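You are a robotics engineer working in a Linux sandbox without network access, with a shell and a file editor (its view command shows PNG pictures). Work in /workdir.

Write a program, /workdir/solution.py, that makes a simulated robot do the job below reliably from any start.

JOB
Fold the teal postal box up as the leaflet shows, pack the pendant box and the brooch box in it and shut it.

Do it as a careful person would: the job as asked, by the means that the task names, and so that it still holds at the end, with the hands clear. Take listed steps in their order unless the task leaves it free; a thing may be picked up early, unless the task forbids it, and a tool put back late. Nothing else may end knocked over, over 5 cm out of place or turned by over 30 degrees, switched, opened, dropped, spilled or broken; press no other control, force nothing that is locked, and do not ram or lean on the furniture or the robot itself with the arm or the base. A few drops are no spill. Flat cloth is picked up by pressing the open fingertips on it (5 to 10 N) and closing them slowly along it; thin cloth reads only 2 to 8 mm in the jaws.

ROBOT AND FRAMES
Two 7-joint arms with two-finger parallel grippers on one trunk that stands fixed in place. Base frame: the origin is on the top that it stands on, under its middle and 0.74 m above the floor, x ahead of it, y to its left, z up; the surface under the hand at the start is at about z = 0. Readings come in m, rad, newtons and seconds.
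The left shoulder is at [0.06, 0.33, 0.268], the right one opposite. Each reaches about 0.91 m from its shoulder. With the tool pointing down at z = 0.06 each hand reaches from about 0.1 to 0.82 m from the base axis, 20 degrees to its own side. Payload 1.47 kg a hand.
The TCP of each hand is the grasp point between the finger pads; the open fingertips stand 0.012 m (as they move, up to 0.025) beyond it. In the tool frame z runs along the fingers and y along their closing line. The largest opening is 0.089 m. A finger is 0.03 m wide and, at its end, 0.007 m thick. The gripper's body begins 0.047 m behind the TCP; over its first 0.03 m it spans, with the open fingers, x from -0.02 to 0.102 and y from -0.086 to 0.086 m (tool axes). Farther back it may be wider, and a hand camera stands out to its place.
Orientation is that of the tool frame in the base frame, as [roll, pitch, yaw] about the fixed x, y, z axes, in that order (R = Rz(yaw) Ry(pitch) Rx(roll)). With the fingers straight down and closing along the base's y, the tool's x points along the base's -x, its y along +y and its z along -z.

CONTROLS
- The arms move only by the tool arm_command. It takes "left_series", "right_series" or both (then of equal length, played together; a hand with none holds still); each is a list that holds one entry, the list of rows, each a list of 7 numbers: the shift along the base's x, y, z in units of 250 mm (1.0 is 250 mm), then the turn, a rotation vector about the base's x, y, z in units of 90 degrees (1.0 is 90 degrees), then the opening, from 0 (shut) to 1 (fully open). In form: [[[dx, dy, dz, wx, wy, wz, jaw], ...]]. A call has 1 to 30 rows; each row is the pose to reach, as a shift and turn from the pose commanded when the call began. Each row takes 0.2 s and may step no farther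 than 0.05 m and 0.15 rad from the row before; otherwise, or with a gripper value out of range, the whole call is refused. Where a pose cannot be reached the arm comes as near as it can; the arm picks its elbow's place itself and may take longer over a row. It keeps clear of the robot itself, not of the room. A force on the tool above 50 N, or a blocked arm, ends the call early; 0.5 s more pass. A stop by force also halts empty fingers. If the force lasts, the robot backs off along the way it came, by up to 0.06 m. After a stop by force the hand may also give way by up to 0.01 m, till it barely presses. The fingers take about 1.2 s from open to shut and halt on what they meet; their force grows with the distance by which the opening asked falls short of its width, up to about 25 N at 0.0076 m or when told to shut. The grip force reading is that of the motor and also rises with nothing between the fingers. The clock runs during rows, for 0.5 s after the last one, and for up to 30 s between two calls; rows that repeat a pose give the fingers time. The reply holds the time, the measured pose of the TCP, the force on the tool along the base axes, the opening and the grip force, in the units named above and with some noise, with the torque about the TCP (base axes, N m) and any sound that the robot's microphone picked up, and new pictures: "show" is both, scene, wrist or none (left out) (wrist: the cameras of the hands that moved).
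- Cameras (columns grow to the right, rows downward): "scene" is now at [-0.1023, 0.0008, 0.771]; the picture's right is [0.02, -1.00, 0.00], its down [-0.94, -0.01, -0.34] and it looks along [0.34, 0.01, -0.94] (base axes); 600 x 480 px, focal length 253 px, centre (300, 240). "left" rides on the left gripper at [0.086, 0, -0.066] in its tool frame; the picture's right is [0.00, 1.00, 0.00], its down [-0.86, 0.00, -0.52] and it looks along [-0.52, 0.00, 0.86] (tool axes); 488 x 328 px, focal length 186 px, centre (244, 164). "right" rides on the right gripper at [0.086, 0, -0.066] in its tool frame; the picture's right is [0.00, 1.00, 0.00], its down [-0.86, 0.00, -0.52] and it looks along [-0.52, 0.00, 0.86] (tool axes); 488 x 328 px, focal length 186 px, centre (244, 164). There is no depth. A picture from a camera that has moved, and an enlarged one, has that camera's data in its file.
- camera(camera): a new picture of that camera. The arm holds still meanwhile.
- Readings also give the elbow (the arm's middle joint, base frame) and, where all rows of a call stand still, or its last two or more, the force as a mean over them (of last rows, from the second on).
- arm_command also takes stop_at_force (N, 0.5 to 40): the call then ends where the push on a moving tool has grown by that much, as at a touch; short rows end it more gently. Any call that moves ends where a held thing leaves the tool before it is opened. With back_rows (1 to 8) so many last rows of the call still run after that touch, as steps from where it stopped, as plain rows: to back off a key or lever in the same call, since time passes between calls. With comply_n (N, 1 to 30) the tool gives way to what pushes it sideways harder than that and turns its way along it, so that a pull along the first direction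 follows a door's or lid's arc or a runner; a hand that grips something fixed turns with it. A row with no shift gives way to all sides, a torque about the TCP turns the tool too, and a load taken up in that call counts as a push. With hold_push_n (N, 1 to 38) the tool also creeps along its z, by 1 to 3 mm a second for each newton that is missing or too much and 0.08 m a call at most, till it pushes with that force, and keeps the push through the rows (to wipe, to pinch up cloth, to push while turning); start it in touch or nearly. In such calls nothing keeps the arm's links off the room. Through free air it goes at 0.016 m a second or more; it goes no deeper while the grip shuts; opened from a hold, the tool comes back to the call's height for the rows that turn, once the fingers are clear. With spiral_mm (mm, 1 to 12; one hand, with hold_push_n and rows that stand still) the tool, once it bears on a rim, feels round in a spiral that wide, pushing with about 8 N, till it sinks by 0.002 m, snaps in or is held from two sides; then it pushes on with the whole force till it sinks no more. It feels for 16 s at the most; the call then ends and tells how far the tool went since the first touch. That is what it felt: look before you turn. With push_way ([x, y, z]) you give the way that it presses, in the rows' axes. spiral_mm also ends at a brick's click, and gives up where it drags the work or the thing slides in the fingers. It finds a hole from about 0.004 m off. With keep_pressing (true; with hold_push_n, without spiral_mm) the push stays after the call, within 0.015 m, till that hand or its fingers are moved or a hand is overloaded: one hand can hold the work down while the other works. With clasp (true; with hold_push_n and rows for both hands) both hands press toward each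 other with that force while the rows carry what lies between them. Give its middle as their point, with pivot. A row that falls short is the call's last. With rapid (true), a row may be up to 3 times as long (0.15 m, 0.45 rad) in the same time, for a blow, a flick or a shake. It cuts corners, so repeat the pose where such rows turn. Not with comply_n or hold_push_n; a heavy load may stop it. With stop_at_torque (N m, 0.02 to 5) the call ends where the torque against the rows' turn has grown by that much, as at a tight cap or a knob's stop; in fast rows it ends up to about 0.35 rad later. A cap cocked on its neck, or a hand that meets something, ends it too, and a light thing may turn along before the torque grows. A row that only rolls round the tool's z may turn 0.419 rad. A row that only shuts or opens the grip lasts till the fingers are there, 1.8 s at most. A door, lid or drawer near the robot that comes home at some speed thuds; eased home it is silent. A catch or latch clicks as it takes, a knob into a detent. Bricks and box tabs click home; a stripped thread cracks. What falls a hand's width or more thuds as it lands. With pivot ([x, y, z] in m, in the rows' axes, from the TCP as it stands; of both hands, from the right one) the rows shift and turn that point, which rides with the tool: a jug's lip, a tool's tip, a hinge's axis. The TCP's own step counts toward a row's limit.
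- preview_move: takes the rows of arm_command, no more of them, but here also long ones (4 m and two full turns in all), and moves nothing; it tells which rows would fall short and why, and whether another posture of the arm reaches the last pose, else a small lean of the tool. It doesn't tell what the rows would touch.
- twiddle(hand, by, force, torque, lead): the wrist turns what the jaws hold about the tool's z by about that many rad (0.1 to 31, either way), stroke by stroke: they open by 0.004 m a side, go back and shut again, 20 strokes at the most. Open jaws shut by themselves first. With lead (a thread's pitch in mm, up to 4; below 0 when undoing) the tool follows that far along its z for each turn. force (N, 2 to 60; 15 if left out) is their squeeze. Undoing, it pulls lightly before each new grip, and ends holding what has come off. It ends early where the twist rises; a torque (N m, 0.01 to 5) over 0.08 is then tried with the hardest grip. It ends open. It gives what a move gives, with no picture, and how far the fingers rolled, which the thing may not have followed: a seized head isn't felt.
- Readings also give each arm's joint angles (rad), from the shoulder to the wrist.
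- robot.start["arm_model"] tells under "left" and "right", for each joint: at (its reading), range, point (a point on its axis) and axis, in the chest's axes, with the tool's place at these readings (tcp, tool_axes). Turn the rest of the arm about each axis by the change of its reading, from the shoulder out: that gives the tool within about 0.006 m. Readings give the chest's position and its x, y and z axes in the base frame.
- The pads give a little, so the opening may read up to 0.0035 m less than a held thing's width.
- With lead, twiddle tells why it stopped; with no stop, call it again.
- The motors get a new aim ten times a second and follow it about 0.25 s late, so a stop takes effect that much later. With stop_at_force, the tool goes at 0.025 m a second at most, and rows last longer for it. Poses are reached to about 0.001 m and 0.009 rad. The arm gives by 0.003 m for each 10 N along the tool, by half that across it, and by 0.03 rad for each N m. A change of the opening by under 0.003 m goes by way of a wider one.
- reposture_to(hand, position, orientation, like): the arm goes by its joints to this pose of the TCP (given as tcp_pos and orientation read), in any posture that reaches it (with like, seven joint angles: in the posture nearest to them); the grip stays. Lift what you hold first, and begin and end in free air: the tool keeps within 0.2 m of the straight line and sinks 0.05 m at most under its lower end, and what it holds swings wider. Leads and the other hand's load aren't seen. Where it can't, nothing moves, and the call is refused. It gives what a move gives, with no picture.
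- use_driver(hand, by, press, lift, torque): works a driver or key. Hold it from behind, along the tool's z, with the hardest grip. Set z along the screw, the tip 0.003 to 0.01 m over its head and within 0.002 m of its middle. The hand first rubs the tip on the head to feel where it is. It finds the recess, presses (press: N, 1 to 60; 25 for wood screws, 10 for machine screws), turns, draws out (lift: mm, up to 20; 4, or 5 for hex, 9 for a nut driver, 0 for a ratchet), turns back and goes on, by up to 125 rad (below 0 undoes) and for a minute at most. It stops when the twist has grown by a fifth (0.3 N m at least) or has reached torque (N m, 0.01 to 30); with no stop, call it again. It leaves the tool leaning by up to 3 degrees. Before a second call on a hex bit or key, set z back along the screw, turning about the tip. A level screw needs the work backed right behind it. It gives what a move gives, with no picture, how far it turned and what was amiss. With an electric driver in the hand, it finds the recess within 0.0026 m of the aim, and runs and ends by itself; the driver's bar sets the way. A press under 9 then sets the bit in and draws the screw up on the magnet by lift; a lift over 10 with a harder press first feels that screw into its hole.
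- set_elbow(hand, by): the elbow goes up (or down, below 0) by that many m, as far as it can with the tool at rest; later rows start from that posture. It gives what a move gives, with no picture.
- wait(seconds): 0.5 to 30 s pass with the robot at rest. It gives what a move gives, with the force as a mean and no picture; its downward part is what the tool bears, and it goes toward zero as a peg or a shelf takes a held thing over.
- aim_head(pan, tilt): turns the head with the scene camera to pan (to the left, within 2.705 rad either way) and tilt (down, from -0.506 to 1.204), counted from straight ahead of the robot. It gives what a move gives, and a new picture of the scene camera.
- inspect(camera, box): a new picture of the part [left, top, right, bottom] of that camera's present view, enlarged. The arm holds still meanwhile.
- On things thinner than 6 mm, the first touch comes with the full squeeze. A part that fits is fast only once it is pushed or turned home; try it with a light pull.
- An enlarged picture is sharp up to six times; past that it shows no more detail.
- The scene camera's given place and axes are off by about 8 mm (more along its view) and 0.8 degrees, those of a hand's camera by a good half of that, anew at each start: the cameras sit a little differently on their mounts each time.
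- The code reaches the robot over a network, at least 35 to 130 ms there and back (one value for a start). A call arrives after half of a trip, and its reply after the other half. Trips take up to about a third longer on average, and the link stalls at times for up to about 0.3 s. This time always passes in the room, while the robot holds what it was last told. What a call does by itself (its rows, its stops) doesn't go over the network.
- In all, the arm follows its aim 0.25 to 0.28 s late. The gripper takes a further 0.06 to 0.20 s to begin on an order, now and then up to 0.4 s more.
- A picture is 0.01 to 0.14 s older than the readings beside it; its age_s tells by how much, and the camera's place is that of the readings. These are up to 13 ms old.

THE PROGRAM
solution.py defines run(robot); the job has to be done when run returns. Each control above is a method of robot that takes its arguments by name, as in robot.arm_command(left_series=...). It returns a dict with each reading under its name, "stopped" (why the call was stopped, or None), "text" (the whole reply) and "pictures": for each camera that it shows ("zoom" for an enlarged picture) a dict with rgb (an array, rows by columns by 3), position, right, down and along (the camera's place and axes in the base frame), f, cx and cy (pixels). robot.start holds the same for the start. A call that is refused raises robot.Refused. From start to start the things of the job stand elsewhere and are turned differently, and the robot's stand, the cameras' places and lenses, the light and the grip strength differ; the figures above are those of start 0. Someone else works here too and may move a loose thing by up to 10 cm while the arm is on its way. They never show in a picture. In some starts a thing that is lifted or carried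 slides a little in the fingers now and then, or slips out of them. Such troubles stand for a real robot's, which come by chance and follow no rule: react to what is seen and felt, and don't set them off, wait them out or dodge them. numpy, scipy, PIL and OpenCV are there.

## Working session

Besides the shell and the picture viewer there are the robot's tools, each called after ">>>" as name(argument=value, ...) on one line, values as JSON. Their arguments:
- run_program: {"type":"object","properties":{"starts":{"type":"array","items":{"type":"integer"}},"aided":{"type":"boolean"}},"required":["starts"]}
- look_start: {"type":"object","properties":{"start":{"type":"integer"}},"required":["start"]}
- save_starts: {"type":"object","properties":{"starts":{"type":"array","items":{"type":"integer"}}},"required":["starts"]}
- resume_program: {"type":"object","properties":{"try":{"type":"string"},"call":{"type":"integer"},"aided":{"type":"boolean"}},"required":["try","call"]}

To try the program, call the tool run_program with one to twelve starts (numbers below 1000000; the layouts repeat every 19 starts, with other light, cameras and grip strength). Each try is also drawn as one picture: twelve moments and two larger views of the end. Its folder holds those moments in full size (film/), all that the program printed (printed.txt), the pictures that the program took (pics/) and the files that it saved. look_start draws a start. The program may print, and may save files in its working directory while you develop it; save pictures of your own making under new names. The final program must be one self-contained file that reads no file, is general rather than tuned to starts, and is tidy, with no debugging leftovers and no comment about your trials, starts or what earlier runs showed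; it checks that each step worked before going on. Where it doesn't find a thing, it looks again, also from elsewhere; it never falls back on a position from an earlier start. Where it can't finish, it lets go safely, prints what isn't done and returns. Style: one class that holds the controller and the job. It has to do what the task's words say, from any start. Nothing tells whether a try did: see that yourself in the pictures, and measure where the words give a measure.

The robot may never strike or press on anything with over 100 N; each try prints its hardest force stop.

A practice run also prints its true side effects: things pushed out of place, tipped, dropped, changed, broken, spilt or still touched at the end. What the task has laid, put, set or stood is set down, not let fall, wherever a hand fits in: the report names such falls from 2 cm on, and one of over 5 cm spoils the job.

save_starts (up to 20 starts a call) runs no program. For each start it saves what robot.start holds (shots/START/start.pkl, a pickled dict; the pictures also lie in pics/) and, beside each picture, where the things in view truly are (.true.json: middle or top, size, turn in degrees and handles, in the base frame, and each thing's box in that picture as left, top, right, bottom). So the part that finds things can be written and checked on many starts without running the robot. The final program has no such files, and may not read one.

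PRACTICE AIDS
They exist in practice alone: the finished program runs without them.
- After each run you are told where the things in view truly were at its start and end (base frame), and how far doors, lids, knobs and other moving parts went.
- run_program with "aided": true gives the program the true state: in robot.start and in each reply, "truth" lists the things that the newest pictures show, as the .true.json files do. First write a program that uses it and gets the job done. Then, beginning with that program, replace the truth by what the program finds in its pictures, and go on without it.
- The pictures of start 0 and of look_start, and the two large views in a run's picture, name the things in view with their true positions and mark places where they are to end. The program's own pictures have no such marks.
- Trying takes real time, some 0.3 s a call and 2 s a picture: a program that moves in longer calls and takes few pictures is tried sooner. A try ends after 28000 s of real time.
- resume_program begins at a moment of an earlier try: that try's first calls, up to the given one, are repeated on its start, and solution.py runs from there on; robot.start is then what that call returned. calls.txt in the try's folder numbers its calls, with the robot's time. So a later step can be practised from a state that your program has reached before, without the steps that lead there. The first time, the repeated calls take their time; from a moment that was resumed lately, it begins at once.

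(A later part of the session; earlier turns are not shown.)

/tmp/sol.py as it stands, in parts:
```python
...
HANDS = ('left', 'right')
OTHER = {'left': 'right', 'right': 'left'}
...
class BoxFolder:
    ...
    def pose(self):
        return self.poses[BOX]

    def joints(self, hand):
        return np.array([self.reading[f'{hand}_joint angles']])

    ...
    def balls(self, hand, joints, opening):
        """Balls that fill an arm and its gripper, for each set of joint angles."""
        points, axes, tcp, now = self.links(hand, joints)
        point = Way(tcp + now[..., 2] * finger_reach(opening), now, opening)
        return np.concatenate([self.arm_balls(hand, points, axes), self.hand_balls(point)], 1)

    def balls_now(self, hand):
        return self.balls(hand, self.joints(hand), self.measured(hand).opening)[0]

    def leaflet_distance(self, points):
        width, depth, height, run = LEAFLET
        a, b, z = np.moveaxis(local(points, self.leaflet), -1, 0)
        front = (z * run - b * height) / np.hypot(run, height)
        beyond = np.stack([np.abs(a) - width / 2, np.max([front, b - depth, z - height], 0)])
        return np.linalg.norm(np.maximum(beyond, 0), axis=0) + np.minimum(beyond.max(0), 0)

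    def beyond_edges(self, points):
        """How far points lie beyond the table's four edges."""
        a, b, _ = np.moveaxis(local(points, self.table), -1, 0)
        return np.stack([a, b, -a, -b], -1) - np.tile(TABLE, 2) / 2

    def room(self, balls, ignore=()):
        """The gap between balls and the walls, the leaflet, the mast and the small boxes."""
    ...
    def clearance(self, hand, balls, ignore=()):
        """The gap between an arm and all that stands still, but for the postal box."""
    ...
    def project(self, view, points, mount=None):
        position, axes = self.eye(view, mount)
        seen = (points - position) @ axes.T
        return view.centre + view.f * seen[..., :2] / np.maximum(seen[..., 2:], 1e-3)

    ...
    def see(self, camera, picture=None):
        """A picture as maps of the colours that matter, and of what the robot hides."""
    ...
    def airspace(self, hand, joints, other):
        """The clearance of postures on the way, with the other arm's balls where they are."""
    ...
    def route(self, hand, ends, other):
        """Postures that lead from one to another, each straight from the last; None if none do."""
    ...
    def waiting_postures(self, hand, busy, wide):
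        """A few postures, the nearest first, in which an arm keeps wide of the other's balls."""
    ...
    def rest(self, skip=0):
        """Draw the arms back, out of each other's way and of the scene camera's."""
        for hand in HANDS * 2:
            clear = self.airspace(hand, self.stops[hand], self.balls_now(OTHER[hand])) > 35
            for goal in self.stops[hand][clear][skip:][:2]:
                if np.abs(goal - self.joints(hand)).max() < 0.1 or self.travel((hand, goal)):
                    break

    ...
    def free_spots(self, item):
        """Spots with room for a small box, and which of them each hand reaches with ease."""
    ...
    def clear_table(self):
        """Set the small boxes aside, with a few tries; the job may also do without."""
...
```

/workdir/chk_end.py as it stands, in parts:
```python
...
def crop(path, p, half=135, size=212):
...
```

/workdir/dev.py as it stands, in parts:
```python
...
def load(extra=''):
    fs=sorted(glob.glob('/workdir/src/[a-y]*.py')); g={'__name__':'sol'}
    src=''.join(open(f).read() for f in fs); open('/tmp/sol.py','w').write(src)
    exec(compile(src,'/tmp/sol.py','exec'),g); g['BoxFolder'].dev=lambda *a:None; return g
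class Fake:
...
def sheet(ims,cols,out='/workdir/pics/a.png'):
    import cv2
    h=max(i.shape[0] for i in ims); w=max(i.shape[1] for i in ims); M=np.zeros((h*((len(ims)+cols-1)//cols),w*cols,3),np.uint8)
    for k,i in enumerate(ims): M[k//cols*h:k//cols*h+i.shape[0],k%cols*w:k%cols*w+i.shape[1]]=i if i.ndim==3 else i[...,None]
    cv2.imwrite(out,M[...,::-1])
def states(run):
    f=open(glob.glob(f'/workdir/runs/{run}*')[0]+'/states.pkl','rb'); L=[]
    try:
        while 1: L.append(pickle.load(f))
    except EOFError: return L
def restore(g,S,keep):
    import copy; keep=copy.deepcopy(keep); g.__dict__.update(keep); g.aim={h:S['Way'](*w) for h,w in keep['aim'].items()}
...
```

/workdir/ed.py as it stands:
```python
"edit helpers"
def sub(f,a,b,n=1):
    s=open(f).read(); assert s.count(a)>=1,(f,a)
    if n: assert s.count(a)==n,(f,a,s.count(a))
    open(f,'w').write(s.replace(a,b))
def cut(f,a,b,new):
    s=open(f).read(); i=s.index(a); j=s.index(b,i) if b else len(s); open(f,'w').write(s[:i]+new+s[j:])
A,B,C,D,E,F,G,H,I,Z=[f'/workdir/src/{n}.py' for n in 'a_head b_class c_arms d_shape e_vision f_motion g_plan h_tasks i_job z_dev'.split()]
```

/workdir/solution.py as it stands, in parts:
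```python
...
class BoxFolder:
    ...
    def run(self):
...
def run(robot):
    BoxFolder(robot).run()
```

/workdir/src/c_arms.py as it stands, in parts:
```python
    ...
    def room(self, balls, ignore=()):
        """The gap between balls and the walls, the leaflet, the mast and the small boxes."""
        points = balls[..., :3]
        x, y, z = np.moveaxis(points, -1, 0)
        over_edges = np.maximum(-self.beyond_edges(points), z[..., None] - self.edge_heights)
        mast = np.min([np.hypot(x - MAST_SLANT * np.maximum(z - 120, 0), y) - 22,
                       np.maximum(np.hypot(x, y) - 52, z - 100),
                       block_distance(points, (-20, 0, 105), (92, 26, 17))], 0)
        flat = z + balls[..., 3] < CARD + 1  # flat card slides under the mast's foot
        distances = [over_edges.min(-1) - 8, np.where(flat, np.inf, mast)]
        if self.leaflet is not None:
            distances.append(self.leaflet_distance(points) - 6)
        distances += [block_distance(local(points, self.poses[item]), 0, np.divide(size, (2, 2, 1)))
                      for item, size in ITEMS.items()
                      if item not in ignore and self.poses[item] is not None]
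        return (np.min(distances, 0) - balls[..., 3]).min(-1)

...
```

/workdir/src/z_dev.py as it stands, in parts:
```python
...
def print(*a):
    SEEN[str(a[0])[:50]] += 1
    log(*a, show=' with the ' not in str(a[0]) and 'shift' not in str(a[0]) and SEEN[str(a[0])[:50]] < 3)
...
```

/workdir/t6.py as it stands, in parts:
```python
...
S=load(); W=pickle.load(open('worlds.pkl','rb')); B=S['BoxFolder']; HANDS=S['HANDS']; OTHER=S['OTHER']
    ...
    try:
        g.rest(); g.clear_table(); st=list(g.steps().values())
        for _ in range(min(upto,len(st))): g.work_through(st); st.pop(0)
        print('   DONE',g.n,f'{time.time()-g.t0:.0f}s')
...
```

```bash
cd /workdir && export OMP_NUM_THREADS=1; timeout 70 python -u t6.py 6,12,2 > /tmp/d1.txt 2>&1 & timeout 70 python -u t6.py 6,16,2 > /tmp/d2.txt 2>&1; wait; cat /tmp/d1.txt | cut -c1-300; echo; cat /tmp/d2.txt | cut -c1-300; python - <<'E'
from PIL import Image, ImageDraw
import glob, os
ps=sorted(glob.glob('runs/101_start614/pics/*scene.png'))
ps=[ps[1]]+ps[6:20]
out=Image.new('RGB',(300*5,240*3))
for i,p in enumerate(ps):
    im=Image.open(p).convert('RGB').crop((80,70,380,310)); ImageDraw.Draw(im).text((4,4),os.path.basename(p),fill=(255,0,0)); out.paste(im,(300*(i%5),240*(i//5)))
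out.save('pics/c614.png')
E
```

```text
== 6,12,2 [ 256.1  310.  -145.1]xx

== 6,16,2 [ 257.8  311.5 -145.7]x
```

View /workdir/pics/c614.png

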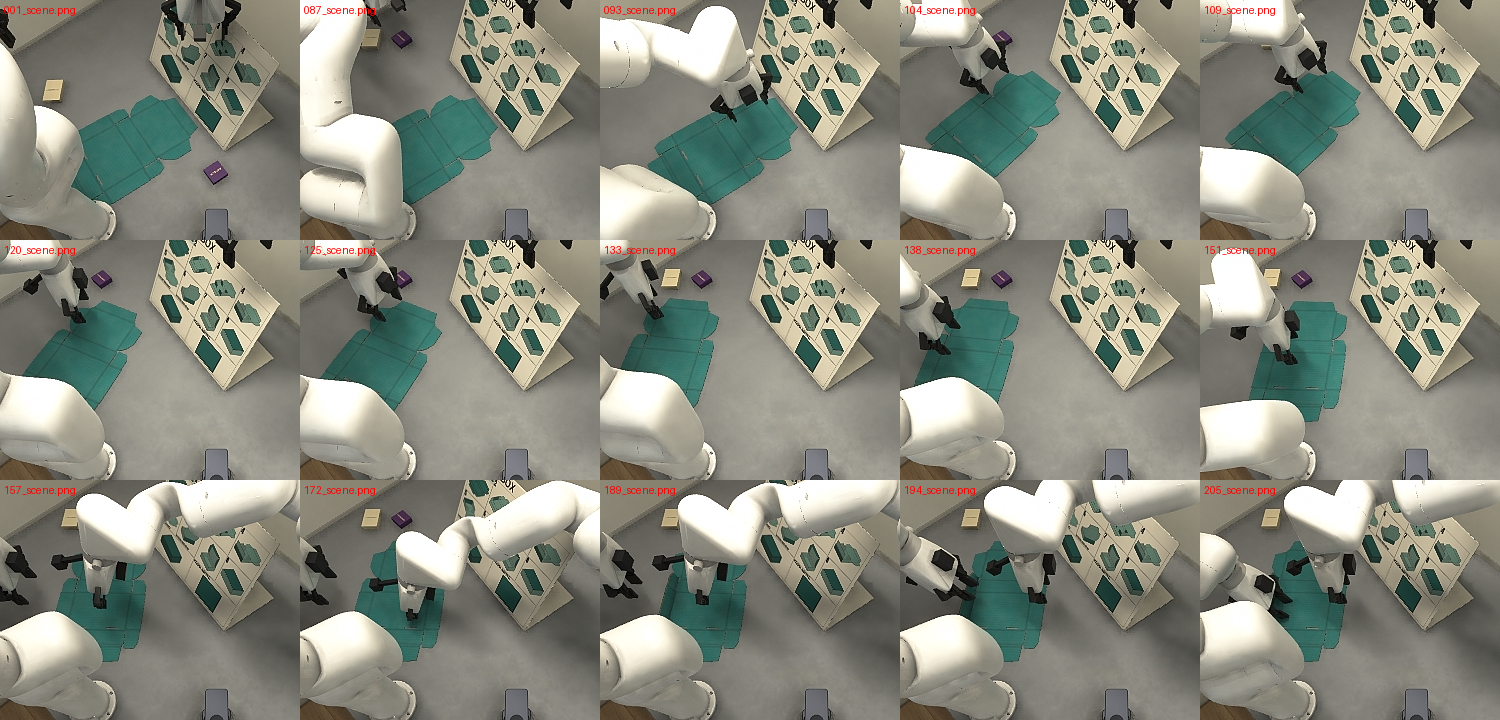

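```bash
cd /workdir && export OMP_NUM_THREADS=1; python - <<'E'
s=open('/workdir/t6.py').read()
s=s[:s.index("    try:\n        g.rest(); g.clear_table()")]
s+='''    g.rest(); item='pendant box'; M=S['MIDDLE']
    print(' table',g.table,W[n]['table'],g.edge_heights,'leaf',g.leaflet,base,'items',[g.poses[i] for i in S['ITEMS']])
    spots,reached=g.free_spots(item)
    rem=lambda sp: np.linalg.norm(sp[...,None,:2]-[g.pose[:2],M],axis=-1).min(-1)
    enough=min(380,rem(spots[reached.any(0)]).max()-60); print('  enough',enough,'now',rem(g.poses[item]))
    for h,m in zip(HANDS,reached): print('  ',h,[(int(a),int(b),int(c)) for (a,b),c in zip(spots[m],rem(spots[m])) if c>enough-50])
'''
open('/workdir/t7.py','w').write(s)
E
timeout 200 python -u t7.py 6,12,2 6,16,2 6,11,2 6,1,2 6,2,2 6,0,2 2>&1 | cut -c1-500
```

```text
== 6,12,2 [ 256.1  310.  -145.1] table [318.4 168.9  44.2] [311.1 152.7  45. ] [ 3000. -1000.  3000.  3000.] leaf [ 444.6  110.2 -143.1] [ 444.6  100.8 -144. ] items [array([481., 516.,  93.]), array([203.,   4., 125.])]
  enough 380 now 305.00224379035046
   left [(350, 650, 352), (400, 650, 369), (400, 700, 415), (450, 600, 348), (450, 650, 391), (450, 700, 435), (500, 550, 342), (500, 600, 378), (500, 650, 418), (500, 700, 459), (550, 500, 349), (550, 550, 379), (550, 600, 412), (550, 650, 449), (600, 350, 346), (600, 400, 355), (600, 450, 371), (600, 500, 392), (600, 550, 419), (600, 600, 449), (650, 350, 395), (650, 400, 404), (650, 450, 418), (650, 500, 437), (650, 550, 461), (700, 300, 444), (700, 350, 445), (700, 400, 452), (700, 450, 465)
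   right []
== 6,16,2 [ 257.8  311.5 -145.7] table [321.4 170.9  44.7] [311.1 152.7  45. ] [ 3000. -1000.  3000.  3000.] leaf [ 439.3  106.5 -142.8] [ 444.6  100.8 -144. ] items [array([481., 516.,  93.]), array([203.,   4., 125.])]
  enough 380 now 302.7398365833345
   left [(350, 650, 350), (400, 650, 367), (400, 700, 413), (450, 600, 346), (450, 650, 389), (450, 700, 433), (500, 550, 339), (500, 600, 376), (500, 650, 416), (500, 700, 457), (550, 500, 347), (550, 550, 377), (550, 600, 410), (550, 650, 447), (600, 350, 344), (600, 400, 353), (600, 450, 369), (600, 500, 390), (600, 550, 417), (600, 600, 447), (650, 350, 394), (650, 400, 402), (650, 450, 415), (650, 500, 435), (650, 550, 459), (700, 300, 442), (700, 350, 443), (700, 400, 450), (700, 450, 463)
   right []
== 6,11,2 [ 257.9  311.9 -144.6] table [306.  149.8  44.6] [311.1 152.7  45. ] [ 3000. -1000.  3000.  3000.] leaf [ 444.9  113.1 -142.5] [ 444.6  100.8 -144. ] items [array([481., 516.,  93.]), array([203.,   4., 125.])]
  enough 380 now 302.3974085866663
   left [(400, 650, 366), (450, 600, 346), (450, 650, 388), (450, 700, 433), (500, 550, 339), (500, 600, 376), (500, 650, 415), (550, 500, 347), (550, 550, 376), (550, 600, 410), (600, 350, 344), (600, 400, 353), (600, 450, 368), (600, 500, 390), (600, 550, 416), (650, 350, 393), (650, 400, 401), (650, 450, 415), (650, 500, 434), (700, 300, 442), (700, 350, 443), (700, 400, 450)]
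   right []
== 6,1,2 [ 256.2  312.9 -144.8] table [298.1 161.8  45.3] [311.1 152.7  45. ] [ 3000. -1000.  3000.  3000.] leaf [ 447.7  108.2 -143.6] [ 444.6  100.8 -144. ] items [array([481., 516.,  93.]), array([203.,   4., 125.])]
  enough 380 now 302.9828325709345
   left [(350, 650, 349), (400, 650, 366), (400, 700, 412), (450, 600, 346), (450, 650, 388), (450, 700, 432), (500, 550, 340), (500, 600, 376), (500, 650, 416), (550, 500, 348), (550, 550, 377), (550, 600, 410), (600, 350, 345), (600, 400, 354), (600, 450, 370), (600, 500, 391), (600, 550, 417), (650, 350, 395), (650, 400, 403), (650, 450, 416), (650, 500, 436), (700, 300, 443), (700, 350, 445), (700, 400, 452)]
   right []
== 6,2,2 [ 256.5  313.2 -144.9] table [286.7 170.7  45.8] [311.1 152.7  45. ] [ 3000. -1000.  3000.  3000.] leaf [ 446.3   96.1 -144.5] [ 444.6  100.8 -144. ] items [array([481., 516.,  93.]), array([203.,   4., 125.])]
  enough 380 now 302.55363167176625
   left [(300, 650, 339), (350, 650, 349), (350, 700, 397), (400, 650, 366), (400, 700, 412), (450, 600, 345), (450, 650, 388), (450, 700, 432), (500, 550, 339), (500, 600, 376), (500, 650, 415), (550, 500, 347), (550, 550, 377), (550, 600, 410), (600, 300, 343), (600, 350, 345), (600, 400, 354), (600, 450, 369), (600, 500, 391), (600, 550, 417), (650, 300, 393), (650, 350, 395), (650, 400, 402), (650, 450, 416), (650, 500, 435), (700, 250, 447), (700, 300, 443), (700, 350, 445), (700, 400, 451)
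   right []
== 6,0,2 [250.2 316.  214.4] table [311.1 152.7  45. ] [311.1 152.7  45. ] [ 3000. -1000.  3000.  3000.] leaf [ 428.5  101.5 -144.3] [ 444.6  100.8 -144. ] items [array([481., 516.,  93.]), array([203.,   4., 125.])]
  enough 380 now 305.4071923736179
   left [(350, 650, 348), (400, 650, 366), (400, 700, 412), (450, 600, 347), (450, 650, 389), (450, 700, 432), (500, 550, 342), (500, 600, 378), (500, 650, 417), (550, 500, 351), (550, 550, 380), (550, 600, 412), (600, 350, 351), (600, 400, 359), (600, 450, 374), (600, 500, 395), (600, 550, 420), (650, 300, 400), (650, 350, 401), (650, 400, 408), (650, 450, 421), (650, 500, 440), (700, 250, 454), (700, 300, 450), (700, 350, 451), (700, 400, 457)]
   right []
```

```bash
cd /workdir && export OMP_NUM_THREADS=1; python - <<'E'
s=open('/workdir/t6.py').read()
s=s[:s.index("    try:\n        g.rest(); g.clear_table()")]
s+='''    print()
    for when in ('start','rest'):
        for h in HANDS:
            b=g.balls_now(h); o=g.balls_now(OTHER[h]); air=g.airspace(h,g.stops[h],o)
            print('  ',when,h,g.joints(h)[0],'air %.0f'%g.airspace(h,g.joints(h),o)[0],'room',int(g.room(b[None,4:])[0]),'ball',np.argmin([g.room(x[None]) for x in b[4:]])+4,'leaf %.0f'%(g.leaflet_distance(b[:,:3])-b[:,3]).min(),'stops>10:',(air>10).sum(),'>35:',(air>35).sum(),'max %.0f'%air.max())
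        g.rest()
'''
open('/workdir/t7.py','w').write(s)
E
timeout 200 python -u t7.py 6,12,2 6,16,2 6,11,2 2>&1 | cut -c1-300; python - <<'E'
from dev import *
from collections import defaultdict
D=defaultdict(list)
for f in sorted(glob.glob('runs/*/states.pkl')):
    r=f.split('/')[1]
    if int(r[:3])<75: continue
    L=states(r+'/'[:0]) if 0 else None
    fh=open(f,'rb'); k=None
    try:
        for _ in range(12): k=pickle.load(fh)[0]
    except Exception: pass
    if k: D[int(r.split('start')[1])%19].append(k['table'].round().astype(int).tolist())
for n in sorted(D): print(n,*D[n])
E
```

```text
== 6,12,2 [ 256.1  310.  -145.1]
   start left [-1.1 -0.3  0.7  2.1  0.2  1.3  2.6] air 193 room 193 ball 5 leaf 311 stops>10: 186 >35: 174 max 257
   start right [ 0.6  0.2  0.1  1.7 -0.   1.2 -2.4] air -9 room -8 ball 17 leaf -3 stops>10: 0 >35: 0 max 7
   rest left [ 0.2 -0.7  0.   2.3 -0.   1.5 -0. ] air 142 room 142 ball 4 leaf 295 stops>10: 186 >35: 174 max 257
   rest right [ 0.6  0.2  0.1  1.7 -0.   1.2 -2.4] air -9 room -8 ball 17 leaf -3 stops>10: 0 >35: 0 max 7
== 6,16,2 [ 257.8  311.5 -145.7]
   start left [-1.1 -0.3  0.7  2.1  0.2  1.3  2.6] air 193 room 193 ball 5 leaf 312 stops>10: 186 >35: 174 max 257
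   start right [ 0.6  0.2  0.1  1.7 -0.   1.2 -2.4] air -8 room -8 ball 17 leaf -2 stops>10: 0 >35: 0 max 2
   rest left [ 0.2 -0.7  0.   2.3 -0.   1.5 -0. ] air 142 room 142 ball 4 leaf 294 stops>10: 186 >35: 174 max 257
   rest right [ 0.6  0.2  0.1  1.7 -0.   1.2 -2.4] air -8 room -8 ball 17 leaf -2 stops>10: 0 >35: 0 max 2
== 6,11,2 [ 257.9  311.9 -144.6]
   start left [-1.1 -0.3  0.7  2.1  0.2  1.3  2.6] air 193 room 193 ball 5 leaf 311 stops>10: 186 >35: 174 max 257
   start right [ 0.6  0.2  0.1  1.7 -0.   1.2 -2.4] air -10 room -9 ball 17 leaf -4 stops>10: 6 >35: 0 max 28
   rest left [ 0.2 -0.7  0.   2.3 -0.   1.5 -0. ] air 142 room 142 ball 4 leaf 292 stops>10: 186 >35: 174 max 257
   rest right [ 0.6  0.2  0.1  1.7 -0.   1.2 -2.4] air -10 room -9 ball 17 leaf -4 stops>10: 6 >35: 0 max 28
0 [320, -64, 90] [312, -56, 90] [312, -56, 90]
1 [24, 104, 90] [32, 104, 90] [24, 104, 90] [32, 104, 90] [32, 96, 90]
2 [320, -56, 90] [320, -56, 90] [312, -56, 90] [312, -56, 90] [312, -56, 90] [312, -56, 90] [312, -56, 90] [312, -56, 90]
3 [328, 79, 45] [328, 91, 45] [324, 91, 44] [328, 91, 45] [326, 96, 46]
4 [-24, 64, 90] [-16, 56, 90] [-16, 48, 90]
5 [320, 40, 90] [320, 40, 90] [320, 48, 90]
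6 [322, 153, 45] [322, 153, 45] [322, 153, 45] [325, 164, 46]
7 [-24, 16, 90] [-16, 0, 90]
8 [-24, 56, 90] [-16, 56, 90]
9 [272, 88, 90] [264, 88, 90] [264, 96, 90]
10 [-24, 64, 90] [-16, 56, 90]
11 [-24, 56, 90] [-8, 56, 90] [-16, 56, 90] [-8, 56, 90]
12 [24, 8, 90] [32, 8, 90]
13 [24, 8, 90] [32, 8, 90] [32, 0, 90]
14 [337, 84, 43] [330, 85, 44]
16 [320, -64, 90] [320, -56, 90]
17 [24, 112, 90] [24, 112, 90] [24, 112, 90] [24, 112, 90] [24, 104, 90] [32, 104, 90] [32, 104, 90] [32, 96, 90]
18 [24, 16, 90] [32, 0, 90]
```

```bash
cd /workdir && export OMP_NUM_THREADS=1; cat > t8.py <<'E'
from dev import *
import itertools
S=load(); HANDS=S['HANDS']; OTHER=S['OTHER']
for f in sorted(glob.glob('runs/*/states.pkl')):
    r=f.split('/')[1]; n=int(r.split('start')[1])%19
    if int(r[:3])<75 or int(r[:3])>97: continue
    fh=open(f,'rb'); k=None
    try:
        for _ in range(12): k=pickle.load(fh)[0]
    except Exception: pass
    g=S['BoxFolder'](Fake(n)); restore(g,S,k); out=[]; low=999
    for h in HANDS:
        b=g.balls(h,g.stops[h],89); air=g.clearance(h,b,list(S['ITEMS'])); i=air.argmax()
        out.append(f"{h} max {air.max():.0f} (ball {np.argmin([g.room(x[None],list(S['ITEMS'])) for x in b[i,4:]])+4}) n>10 {(air>10).sum()} n>22 {(air>22).sum()} n>35 {(air>35).sum()} of {len(air)}"); low=min(low,(air>35).sum())
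    if low<25: print(r,n,g.table.round(),g.edge_heights,' | '.join(out))
E
python t8.py
```

```text
075_start25 6 [322. 153.  45.] [ 3000. -1000.   250.  3000.] left max 257 (ball 6) n>10 215 n>22 211 n>35 207 of 216 | right max 24 (ball 4) n>10 25 n>22 15 n>35 0 of 216Traceback (most recent call last):
  File "/workdir/t8.py", line 11, in <module>
    g=S['BoxFolder'](Fake(n)); restore(g,S,k); out=[]; low=999
                               ~~~~~~~^^^^^^^
  File "/workdir/dev.py", line 27, in restore
    import copy; keep=copy.deepcopy(keep); g.__dict__.update(keep); g.aim={h:S['Way'](*w) for h,w in keep['aim'].items()}
                                           ~~~~~~~~~~~~~~~~~^^^^^^
TypeError: 'NoneType' object is not iterable
```

```bash
cd /workdir && export OMP_NUM_THREADS=1; sed -i "s/^    g=S\['BoxFolder'\](Fake(n)); restore/    if k is None: continue\n&/" t8.py; python t8.py | cut -c1-220; python - <<'E'
from PIL import Image
import glob
a=Image.open('runs/101_start614/pics/001_scene.png').convert('RGB'); b=Image.open(sorted(glob.glob('runs/101_start614/film/*'))[3]).convert('RGB'); b=b.resize((b.width*480//b.height,480))
o=Image.new('RGB',(600+b.width,480)); o.paste(a,(0,0)); o.paste(b,(600,0)); o.save('pics/a.png')
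E
```

```text
075_start25 6 [322. 153.  45.] [ 3000. -1000.   250.  3000.] left max 257 (ball 6) n>10 215 n>22 211 n>35 207 of 216 | right max 24 (ball 4) n>10 25 n>22 15 n>35 0 of 216
077_start25 6 [322. 153.  45.] [ 3000. -1000.   250.  3000.] left max 257 (ball 6) n>10 215 n>22 211 n>35 207 of 216 | right max 24 (ball 4) n>10 25 n>22 15 n>35 0 of 216
082_start44 6 [322. 153.  45.] [ 3000. -1000.   250.  3000.] left max 257 (ball 6) n>10 215 n>22 211 n>35 207 of 216 | right max 24 (ball 4) n>10 25 n>22 15 n>35 0 of 216
087_start52 14 [337.  84.  43.] [ 3000. -1000.   250.  3000.] left max 256 (ball 6) n>10 216 n>22 215 n>35 213 of 216 | right max 61 (ball 5) n>10 67 n>22 49 n>35 19 of 216
088_start60 3 [328.  91.  45.] [ 3000. -1000.   250.  3000.] left max 256 (ball 6) n>10 216 n>22 215 n>35 213 of 216 | right max 67 (ball 33) n>10 63 n>22 48 n>35 21 of 216
088_start63 6 [325. 164.  46.] [ 3000. -1000.   250.  3000.] left max 257 (ball 6) n>10 216 n>22 212 n>35 208 of 216 | right max 26 (ball 33) n>10 27 n>22 2 n>35 0 of 216
097_start109 14 [330.  85.  44.] [ 3000. -1000.   250.  3000.] left max 256 (ball 6) n>10 216 n>22 215 n>35 213 of 216 | right max 65 (ball 5) n>10 67 n>22 50 n>35 21 of 216
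097_start516 3 [324.  91.  44.] [ 3000. -1000.   250.  3000.] left max 256 (ball 6) n>10 216 n>22 215 n>35 212 of 216 | right max 65 (ball 5) n>10 59 n>22 48 n>35 19 of 216
097_start535 3 [328.  91.  45.] [ 3000. -1000.   250.  3000.] left max 256 (ball 6) n>10 216 n>22 215 n>35 213 of 216 | right max 67 (ball 33) n>10 63 n>22 48 n>35 21 of 216
097_start79 3 [326.  96.  46.] [ 3000. -1000.   250.  3000.] left max 256 (ball 6) n>10 216 n>22 215 n>35 213 of 216 | right max 74 (ball 33) n>10 65 n>22 50 n>35 21 of 216
```

View /workdir/pics/a.png

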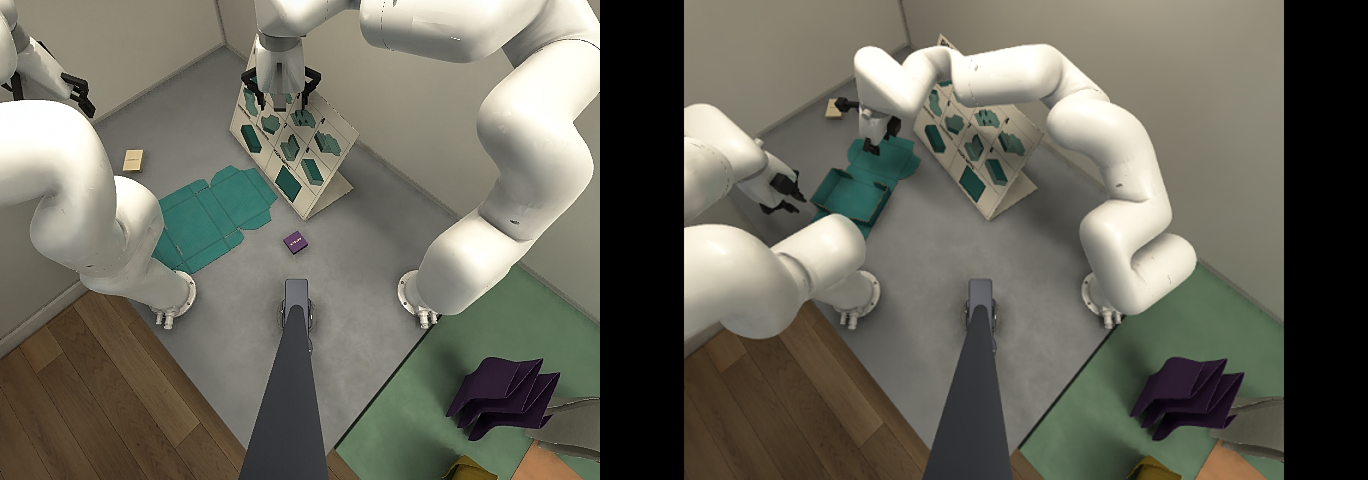

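```bash
cd /workdir && export OMP_NUM_THREADS=1; python - <<'E'
from dev import *
W=pickle.load(open('worlds.pkl','rb'))
for f in sorted(glob.glob('runs/*/states.pkl')):
    r=f.split('/')[1]; n=int(r.split('start')[1])%19
    if int(r[:3])<75 or int(r[:3])>97: continue
    fh=open(f,'rb'); k=None
    try:
        for _ in range(12): k=pickle.load(fh)[0]
    except Exception: pass
    if k: W[n].update({a:k[a] for a in('table','edge_heights','leaflet')})
pickle.dump(W,open('worlds.pkl','wb'))
E
run(){ for a in "$@"; do timeout 130 python -u t6.py $a 2>&1 | cut -c1-330; echo; done | grep .; }
run 6,12,2 6,13,2 6,14,2 6,17,2 6,18,2 6,19,2 11,11,11 3,15,11 > /tmp/d1.txt & run 6,16,2 6,20,2 6,21,2 3,16,2 11,12,2 14,15,11 6,15,11 > /tmp/d2.txt; wait; cat /tmp/d1.txt /tmp/d2.txt
```

```text
Still running in the background as job /tmp/bash_jobs.1000/fae4bb3e231e (pid 5404).
```

```bash
cat /tmp/d1.txt /tmp/d2.txt; ps aux | grep "t6.py" | cut -c1-200 | grep python3
```

```text
== 6,12,2 [ 256.1  310.  -145.1]xxx  setback: no hand can take the pendant box where it is to go
== 6,13,2 [ 259.7  312.  -145.3]x
== 6,14,2 [ 257.   312.8 -144.5]TT > ([332, 288, -84], 24) > ([407, 238, -54], 28)   DONE 107 40s
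== 6,17,2 [ 255.8  310.7 -145.1]TT > ([331, 361, -115], 18) > ([331, 236, -225], 26)   DONE 105 39s
== 6,18,2 [ 256.5  312.9 -144.2]x
== 6,19,2 [ 257.9  311.2 -144.7]TT > ([308, 336, -85], 48)~~~ > ([342, 254, -43], 60) > ([292, 229, -63], 33) > ([317, 379, -123], 20)   DONE 146 77s
== 11,11,11 [256.9 155.9 -13.6]T > ([207, 56, -14], 209) > ([207, 56, 156], 142) > ([282, 106, 96], 167) > ([357, -94, 36], 264) > ([257, -119, 26], 222)TxTT   DONE 294 82s
== 3,15,11 [ 233.8  257.5 -149.3]TT > ([409, 233, -249], 85) > ([459, 208, -269], 96)TT > ([434, 283, -309], 127)   DONE 266 63s
== 6,16,2 [ 257.8  311.5 -145.7]TT > ([133, 86, -56], 32)~~~~~~~~~ > None  setback: there is no place where the next step can be done
 > None  setback: there is no place where the next step can be done
 > None  setback: there is no place where the next step can be done
 > None  setback: there is no place where the next step can be done
 > None  setback: there is no place where the next step can be done
 > None  setback: there is no place where the next step can be done
 > None  setback: there is no place where the next step can be done
 > None  setback: there is no place where the next step can be done
 > None  setback: there is no place where the next step can be done
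 > None  setback: there is no place where the next step can be done
 > None  setback: there is no place where the next step can be done
== 6,20,2 [ 255.6  310.6 -145.5]TT > ([331, 311, -65], 57)~~~~ > ([264, 156, -40], 32)
== 6,21,2 [ 255.8  310.4 -145.1]
== 3,16,2 [ 236.8  255.5 -149.7]TT > ([412, 205, -240], 49)   DONE 98 26s
== 11,12,2 [255.1 154.  -14.1]TT > ([230, 29, 6], 254)   DONE 105 31s
== 14,15,11 [ 233.8  262.5 -154.3]TT > ([434, 238, -234], 64) > ([484, 288, -254], 117)TT > ([334, 213, -224], 117)   DONE 265 64s
== 6,15,11 [ 254.8  313.5 -145.3]TT > ([330, 339, -75], 65)~~~ > ([208, 150, -43], 70)  setback: the arms find no way past each other
      !! -15.0 joint right [ 0.4 -0.2  0.7  2.6  0.2  0.8  0.1] [235.4 -10.6 100. ] fold the right front ear 4
 > ([333, 400, -143], 37) > ([183, 125, -263], 24) > ([383, 225, -413], 18) > ([108, 175, -453], 33) > ([558, 400, -603], 87)TT > ([408, 400, -703], 155)   DONE 346 112s
```

```bash
cd /workdir && export OMP_NUM_THREADS=1; python - <<'E'
s=open('/workdir/t6.py').read()
s=s[:s.index("    try:\n        g.rest(); g.clear_table()")]
s+='''    g.rest(); h='right'; b=g.balls_now(h); o=g.balls_now('left'); air=g.airspace(h,g.stops[h],o)
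    dt=(g.table-[322,153,45]); dl=g.leaflet-base
    print(' dtable',dt[:2]@S['spin'](45)[:2,:2],round(dt[2],1),'dleaf',dl[:2]@S['spin'](base[2])[:2,:2],'air %.0f'%g.airspace(h,g.joints(h),o)[0],'>10:',(air>10).sum(),'>22:',(air>22).sum(),'max %.0f'%air.max(),end=' ')
    wp=g.waiting_postures(h,o,40); print('routes',[g.route(h,np.r_[g.joints(h),[p]],o) is not None for p in wp])
    i=air.argmax(); bb=g.balls(h,g.stops[h][i:i+1],89)[0]; r=np.array([g.room(x[None]) for x in bb]); r0=np.array([g.room(x[None]) for x in b])
    print('      best stop',g.stops[h][i],{int(j):int(r[j]) for j in np.argsort(r[4:])[:4]+4},'start',{int(j):int(r0[j]) for j in np.argsort(r0[4:])[:6]+4})
'''
open('/workdir/t7.py','w').write(s)
E
timeout 200 python -u t7.py 6,12,2 6,13,2 6,18,2 6,21,2 6,16,2 6,20,2 6,14,2 6,17,2 6,19,2 6,15,2 2>&1 | cut -c1-220
```

```text
== 6,12,2 [ 256.1  310.  -145.1] dtable [26.7 11.9] 0.2 dleaf [-5.5 -7.7] air -9 >10: 0 >22: 0 max 8 routes []
      best stop [-1.7 -0.6  0.   2.  -0.   1.8  2.1] {33: 8, 34: 8, 32: 27, 31: 28} start {17: -8, 4: -1, 19: 1, 21: 5, 23: 17, 25: 29}
== 6,13,2 [ 259.7  312.  -145.3] dtable [20.  14.4] 1.3 dleaf [ 3.  32.1] air 3 >10: 5 >22: 0 max 21 routes [False]
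      best stop [-1.7 -0.6  0.   2.  -0.   1.8  2.1] {33: 20, 34: 20, 4: 32, 32: 39} start {4: 3, 17: 27, 21: 28, 19: 36, 5: 37, 23: 42}
== 6,18,2 [ 256.5  312.9 -144.2] dtable [16.6 27.6] 1.6 dleaf [9.1 5.9] air 3 >10: 2 >22: 0 max 13 routes [False]
      best stop [-1.7 -0.6  0.   2.  -0.   1.8  2.1] {33: 12, 34: 12, 32: 31, 31: 32} start {17: 3, 4: 5, 21: 5, 19: 13, 23: 19, 5: 37}
== 6,21,2 [ 255.8  310.4 -145.1] dtable [21.8 -6.7] 0.4 dleaf [-10.6  -9.1] air -13 >10: 15 >22: 3 max 31 routes [False, False, False]
      best stop [-1.7 -0.6  0.   2.  -0.   1.8  2.1] {33: 30, 34: 30, 4: 34, 32: 49} start {17: -12, 19: -2, 4: 2, 21: 5, 23: 17, 25: 27}
== 6,16,2 [ 257.8  311.5 -145.7] dtable [30.3 11.1] 0.7 dleaf [ 1.  -7.7] air -8 >10: 5 >22: 0 max 17 routes [True]
      best stop [-1.7 -0.6  0.   2.  -0.   1.8  2.1] {33: 16, 34: 16, 4: 24, 32: 35} start {17: -8, 4: -6, 19: 1, 21: 5, 23: 17, 25: 29}
== 6,20,2 [ 255.6  310.6 -145.5] dtable [15.3  6.2] 0.7 dleaf [ -3.7 -10.7] air -10 >10: 5 >22: 0 max 21 routes [True]
      best stop [-1.7 -0.6  0.   2.  -0.   1.8  2.1] {33: 20, 34: 20, 32: 39, 4: 39} start {17: -10, 19: 0, 21: 5, 4: 8, 23: 17, 25: 27}
== 6,14,2 [ 257.   312.8 -144.5] dtable [-13.   23.7] 1.9 dleaf [ 0.1 10.8] air 5 >10: 22 >22: 15 max 34 routes [True, True, True, True]
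      best stop [ 0.6 -0.3  0.   1.8 -0.   1.7 -2.1] {4: 34, 5: 35, 15: 74, 6: 90} start {17: 5, 21: 6, 19: 15, 23: 21, 4: 35, 25: 44}
== 6,17,2 [ 255.8  310.7 -145.1] dtable [-12.1   1. ] 1.0 dleaf [-9.8  3.4] air -0 >10: 30 >22: 18 max 35 routes [True, True, True, True, True]
      best stop [ 0.6 -0.3  0.   1.8 -0.   1.7 -2.1] {4: 34, 5: 35, 6: 90, 15: 93} start {17: 0, 21: 5, 19: 9, 23: 17, 4: 36, 25: 38}
== 6,19,2 [ 257.9  311.2 -144.7] dtable [10.5 14.6] -0.0 dleaf [-2.6 -9.2] air -10 >10: 20 >22: 0 max 13 routes [True, True, True, True]
      best stop [ 0.6 -0.7  0.   2.6 -0.   1.2 -2.1] {4: 13, 5: 18, 22: 19, 18: 24} start {17: -10, 19: 0, 21: 5, 4: 14, 23: 17, 25: 27}
== 6,15,2 [ 254.8  313.5 -145.3] dtable [10.2 12.9] 1.6 dleaf [15.4 -0.8] air -3 >10: 26 >22: 2 max 26 routes [False, True, True, False, True]
      best stop [-1.7 -0.6  0.   2.  -0.   1.8  2.1] {33: 25, 34: 25, 4: 41, 32: 44} start {17: -2, 21: 5, 19: 7, 4: 12, 23: 17, 25: 35}
```

```bash
cd /workdir && export OMP_NUM_THREADS=1; python - <<'E'
from dev import *
import cv2
S=load(); W=pickle.load(open('worlds.pkl','rb'))
# Top-down maps in the table's frame from the scene camera, with the table's edge drawn.
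ims=[]
for n in (6,3,14,9,5,0):
    g=S['BoxFolder'](Fake(n)); g.table=W[n]['table']; p=g.robot.start['pictures']['scene']; v=g.see('scene',p)
    a,b=np.meshgrid(np.arange(-1150,-450,2.5),np.arange(450,-450,-2.5))
    P=S['place'](np.dstack([a,b,0*a]).reshape(-1,3),g.table).reshape(*a.shape,3)
    px=g.project(v,P).astype(np.float32); im=cv2.remap(np.ascontiguousarray(p['rgb']),px[...,0],px[...,1],cv2.INTER_LINEAR)
    for d in (0,100,200): cv2.line(im,(int((550-d)/2.5),0),(int((550-d)/2.5),400),(255,0,0),1)
    ims.append(im)
sheet(ims,6)
E
```

```text
(no output)
```

View /workdir/pics/a.png

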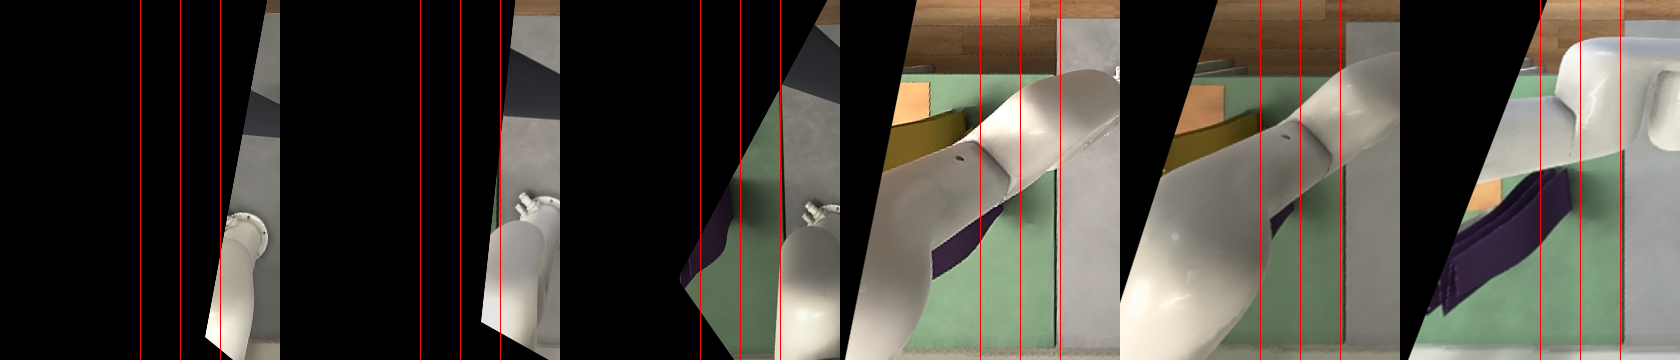

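```bash
cd /workdir && export OMP_NUM_THREADS=1; python - <<'E'
from ed import *
sub(C,'''        over_edges = np.maximum(-self.beyond_edges(points), z[..., None] - self.edge_heights)
''','''        leeway = 30 * (self.edge_heights < 1000)  # the things on a bench stand back from its edge
        over_edges = np.maximum(leeway - self.beyond_edges(points),
                                z[..., None] - self.edge_heights)
''')
E
run(){ for a in "$@"; do timeout 90 python -u t6.py $a 2>&1 | cut -c1-330 | head -3; echo; done | grep .; }
run 6,12,2 6,13,2 6,18,2 6,19,2 6,22,2 6,23,2 > /tmp/d1.txt & run 6,16,2 6,20,2 6,21,2 6,15,2 6,24,2 6,25,2 > /tmp/d2.txt; wait; cat /tmp/d1.txt /tmp/d2.txt
```

```text
== 6,12,2 [ 256.1  310.  -145.1]TT > ([406, 310, -255], 44) > ([356, 310, -215], 33)   DONE 104 33s
== 6,13,2 [ 259.7  312.  -145.3]TT > ([335, 337, -115], 21) > ([385, 212, -55], 28)   DONE 100 36s
== 6,18,2 [ 256.5  312.9 -144.2]TT > ([431, 313, -244], 70)   DONE 100 23s
== 6,19,2 [ 257.9  311.2 -144.7]TT > ([383, 311, -305], 19) > ([333, 211, -235], 28)   DONE 103 37s
== 6,22,2 [ 258.4  313.9 -145.2]TT > ([308, 364, -135], 23) > ([333, 239, -225], 23)   DONE 111 37s
== 6,23,2 [ 258.4  312.9 -144.6]TT > ([433, 313, -235], 57)   DONE 101 28s
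== 6,16,2 [ 257.8  311.5 -145.7]TT > ([433, 286, -256], 13) > ([408, 361, -206], 21)   DONE 105 29s
== 6,20,2 [ 255.6  310.6 -145.5]TT > ([356, 261, -235], 55) > ([431, 286, -245], 30)   DONE 110 31s
== 6,21,2 [ 255.8  310.4 -145.1]TT > ([431, 310, -235], 46)   DONE 101 21s
== 6,15,2 [ 254.8  313.5 -145.3]TT > ([280, 339, -135], 17)~ > ([403, 311, -296], 15)   DONE 112 54s
== 6,24,2 [ 257.9  310.1 -144.5]TT > ([333, 385, -145], 34) > ([333, 410, -195], 88)   DONE 111 42s
== 6,25,2 [ 258.6  311.2 -143.9]TT > ([434, 311, -234], 53)   DONE 102 29s
```

```bash
cd /workdir && cat src/[a-y]*.py > solution.py && python -m py_compile solution.py && awk 'length>100' solution.py | wc -l && diff old/final_100.py solution.py; cp solution.py old/final_102.py; cp -r src old/src_102; md5sum solution.py
```

```text
0
433c433,435
<         over_edges = np.maximum(-self.beyond_edges(points), z[..., None] - self.edge_heights)
---
>         leeway = 30 * (self.edge_heights < 1000)  # the things on a bench stand back from its edge
>         over_edges = np.maximum(leeway - self.beyond_edges(points),
>                                 z[..., None] - self.edge_heights)
465,466c467,468
<     def box_room(self, points, poses, ignore=()):
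<         """The gap between points of a box and all else, the table's rim included."""
---
>     def box_margins(self, points, poses, ignore=()):
>         """The gaps from points of a box to the things about, the arms' feet and the table's rim."""
470,471c472,476
<         return np.min([self.room(balls, [*ignore, *self.contents()]), gap(balls, feet),
<                        lying.min(-1)], 0)
---
>         return np.stack([self.room(balls, [*ignore, *self.contents()]), gap(balls, feet),
>                          lying.min(-1)], -1)
> 
>     def box_room(self, points, poses, ignore=()):
>         return self.box_margins(points, poses, ignore).min(-1)
1151c1156
<         floor = min(12, self.box_room(points, self.pose) - 2)
---
>         floors = np.minimum(12, self.box_margins(points, self.pose) - 2)
1154,1156c1159,1162
<             room = np.concatenate([self.box_room(few, poses[keep[some]])
<                                    for some in batches(len(keep))])
<             keep, room = keep[room > floor], room[room > floor]
---
>             margins = np.concatenate([self.box_margins(few, poses[keep[some]])
>                                       for some in batches(len(keep))])
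>             free = (margins > floors).all(1)
>             keep, room = keep[free], margins[free].min(1)
2f4e7733b51249bd0525f6fb1872cccf  solution.py
```

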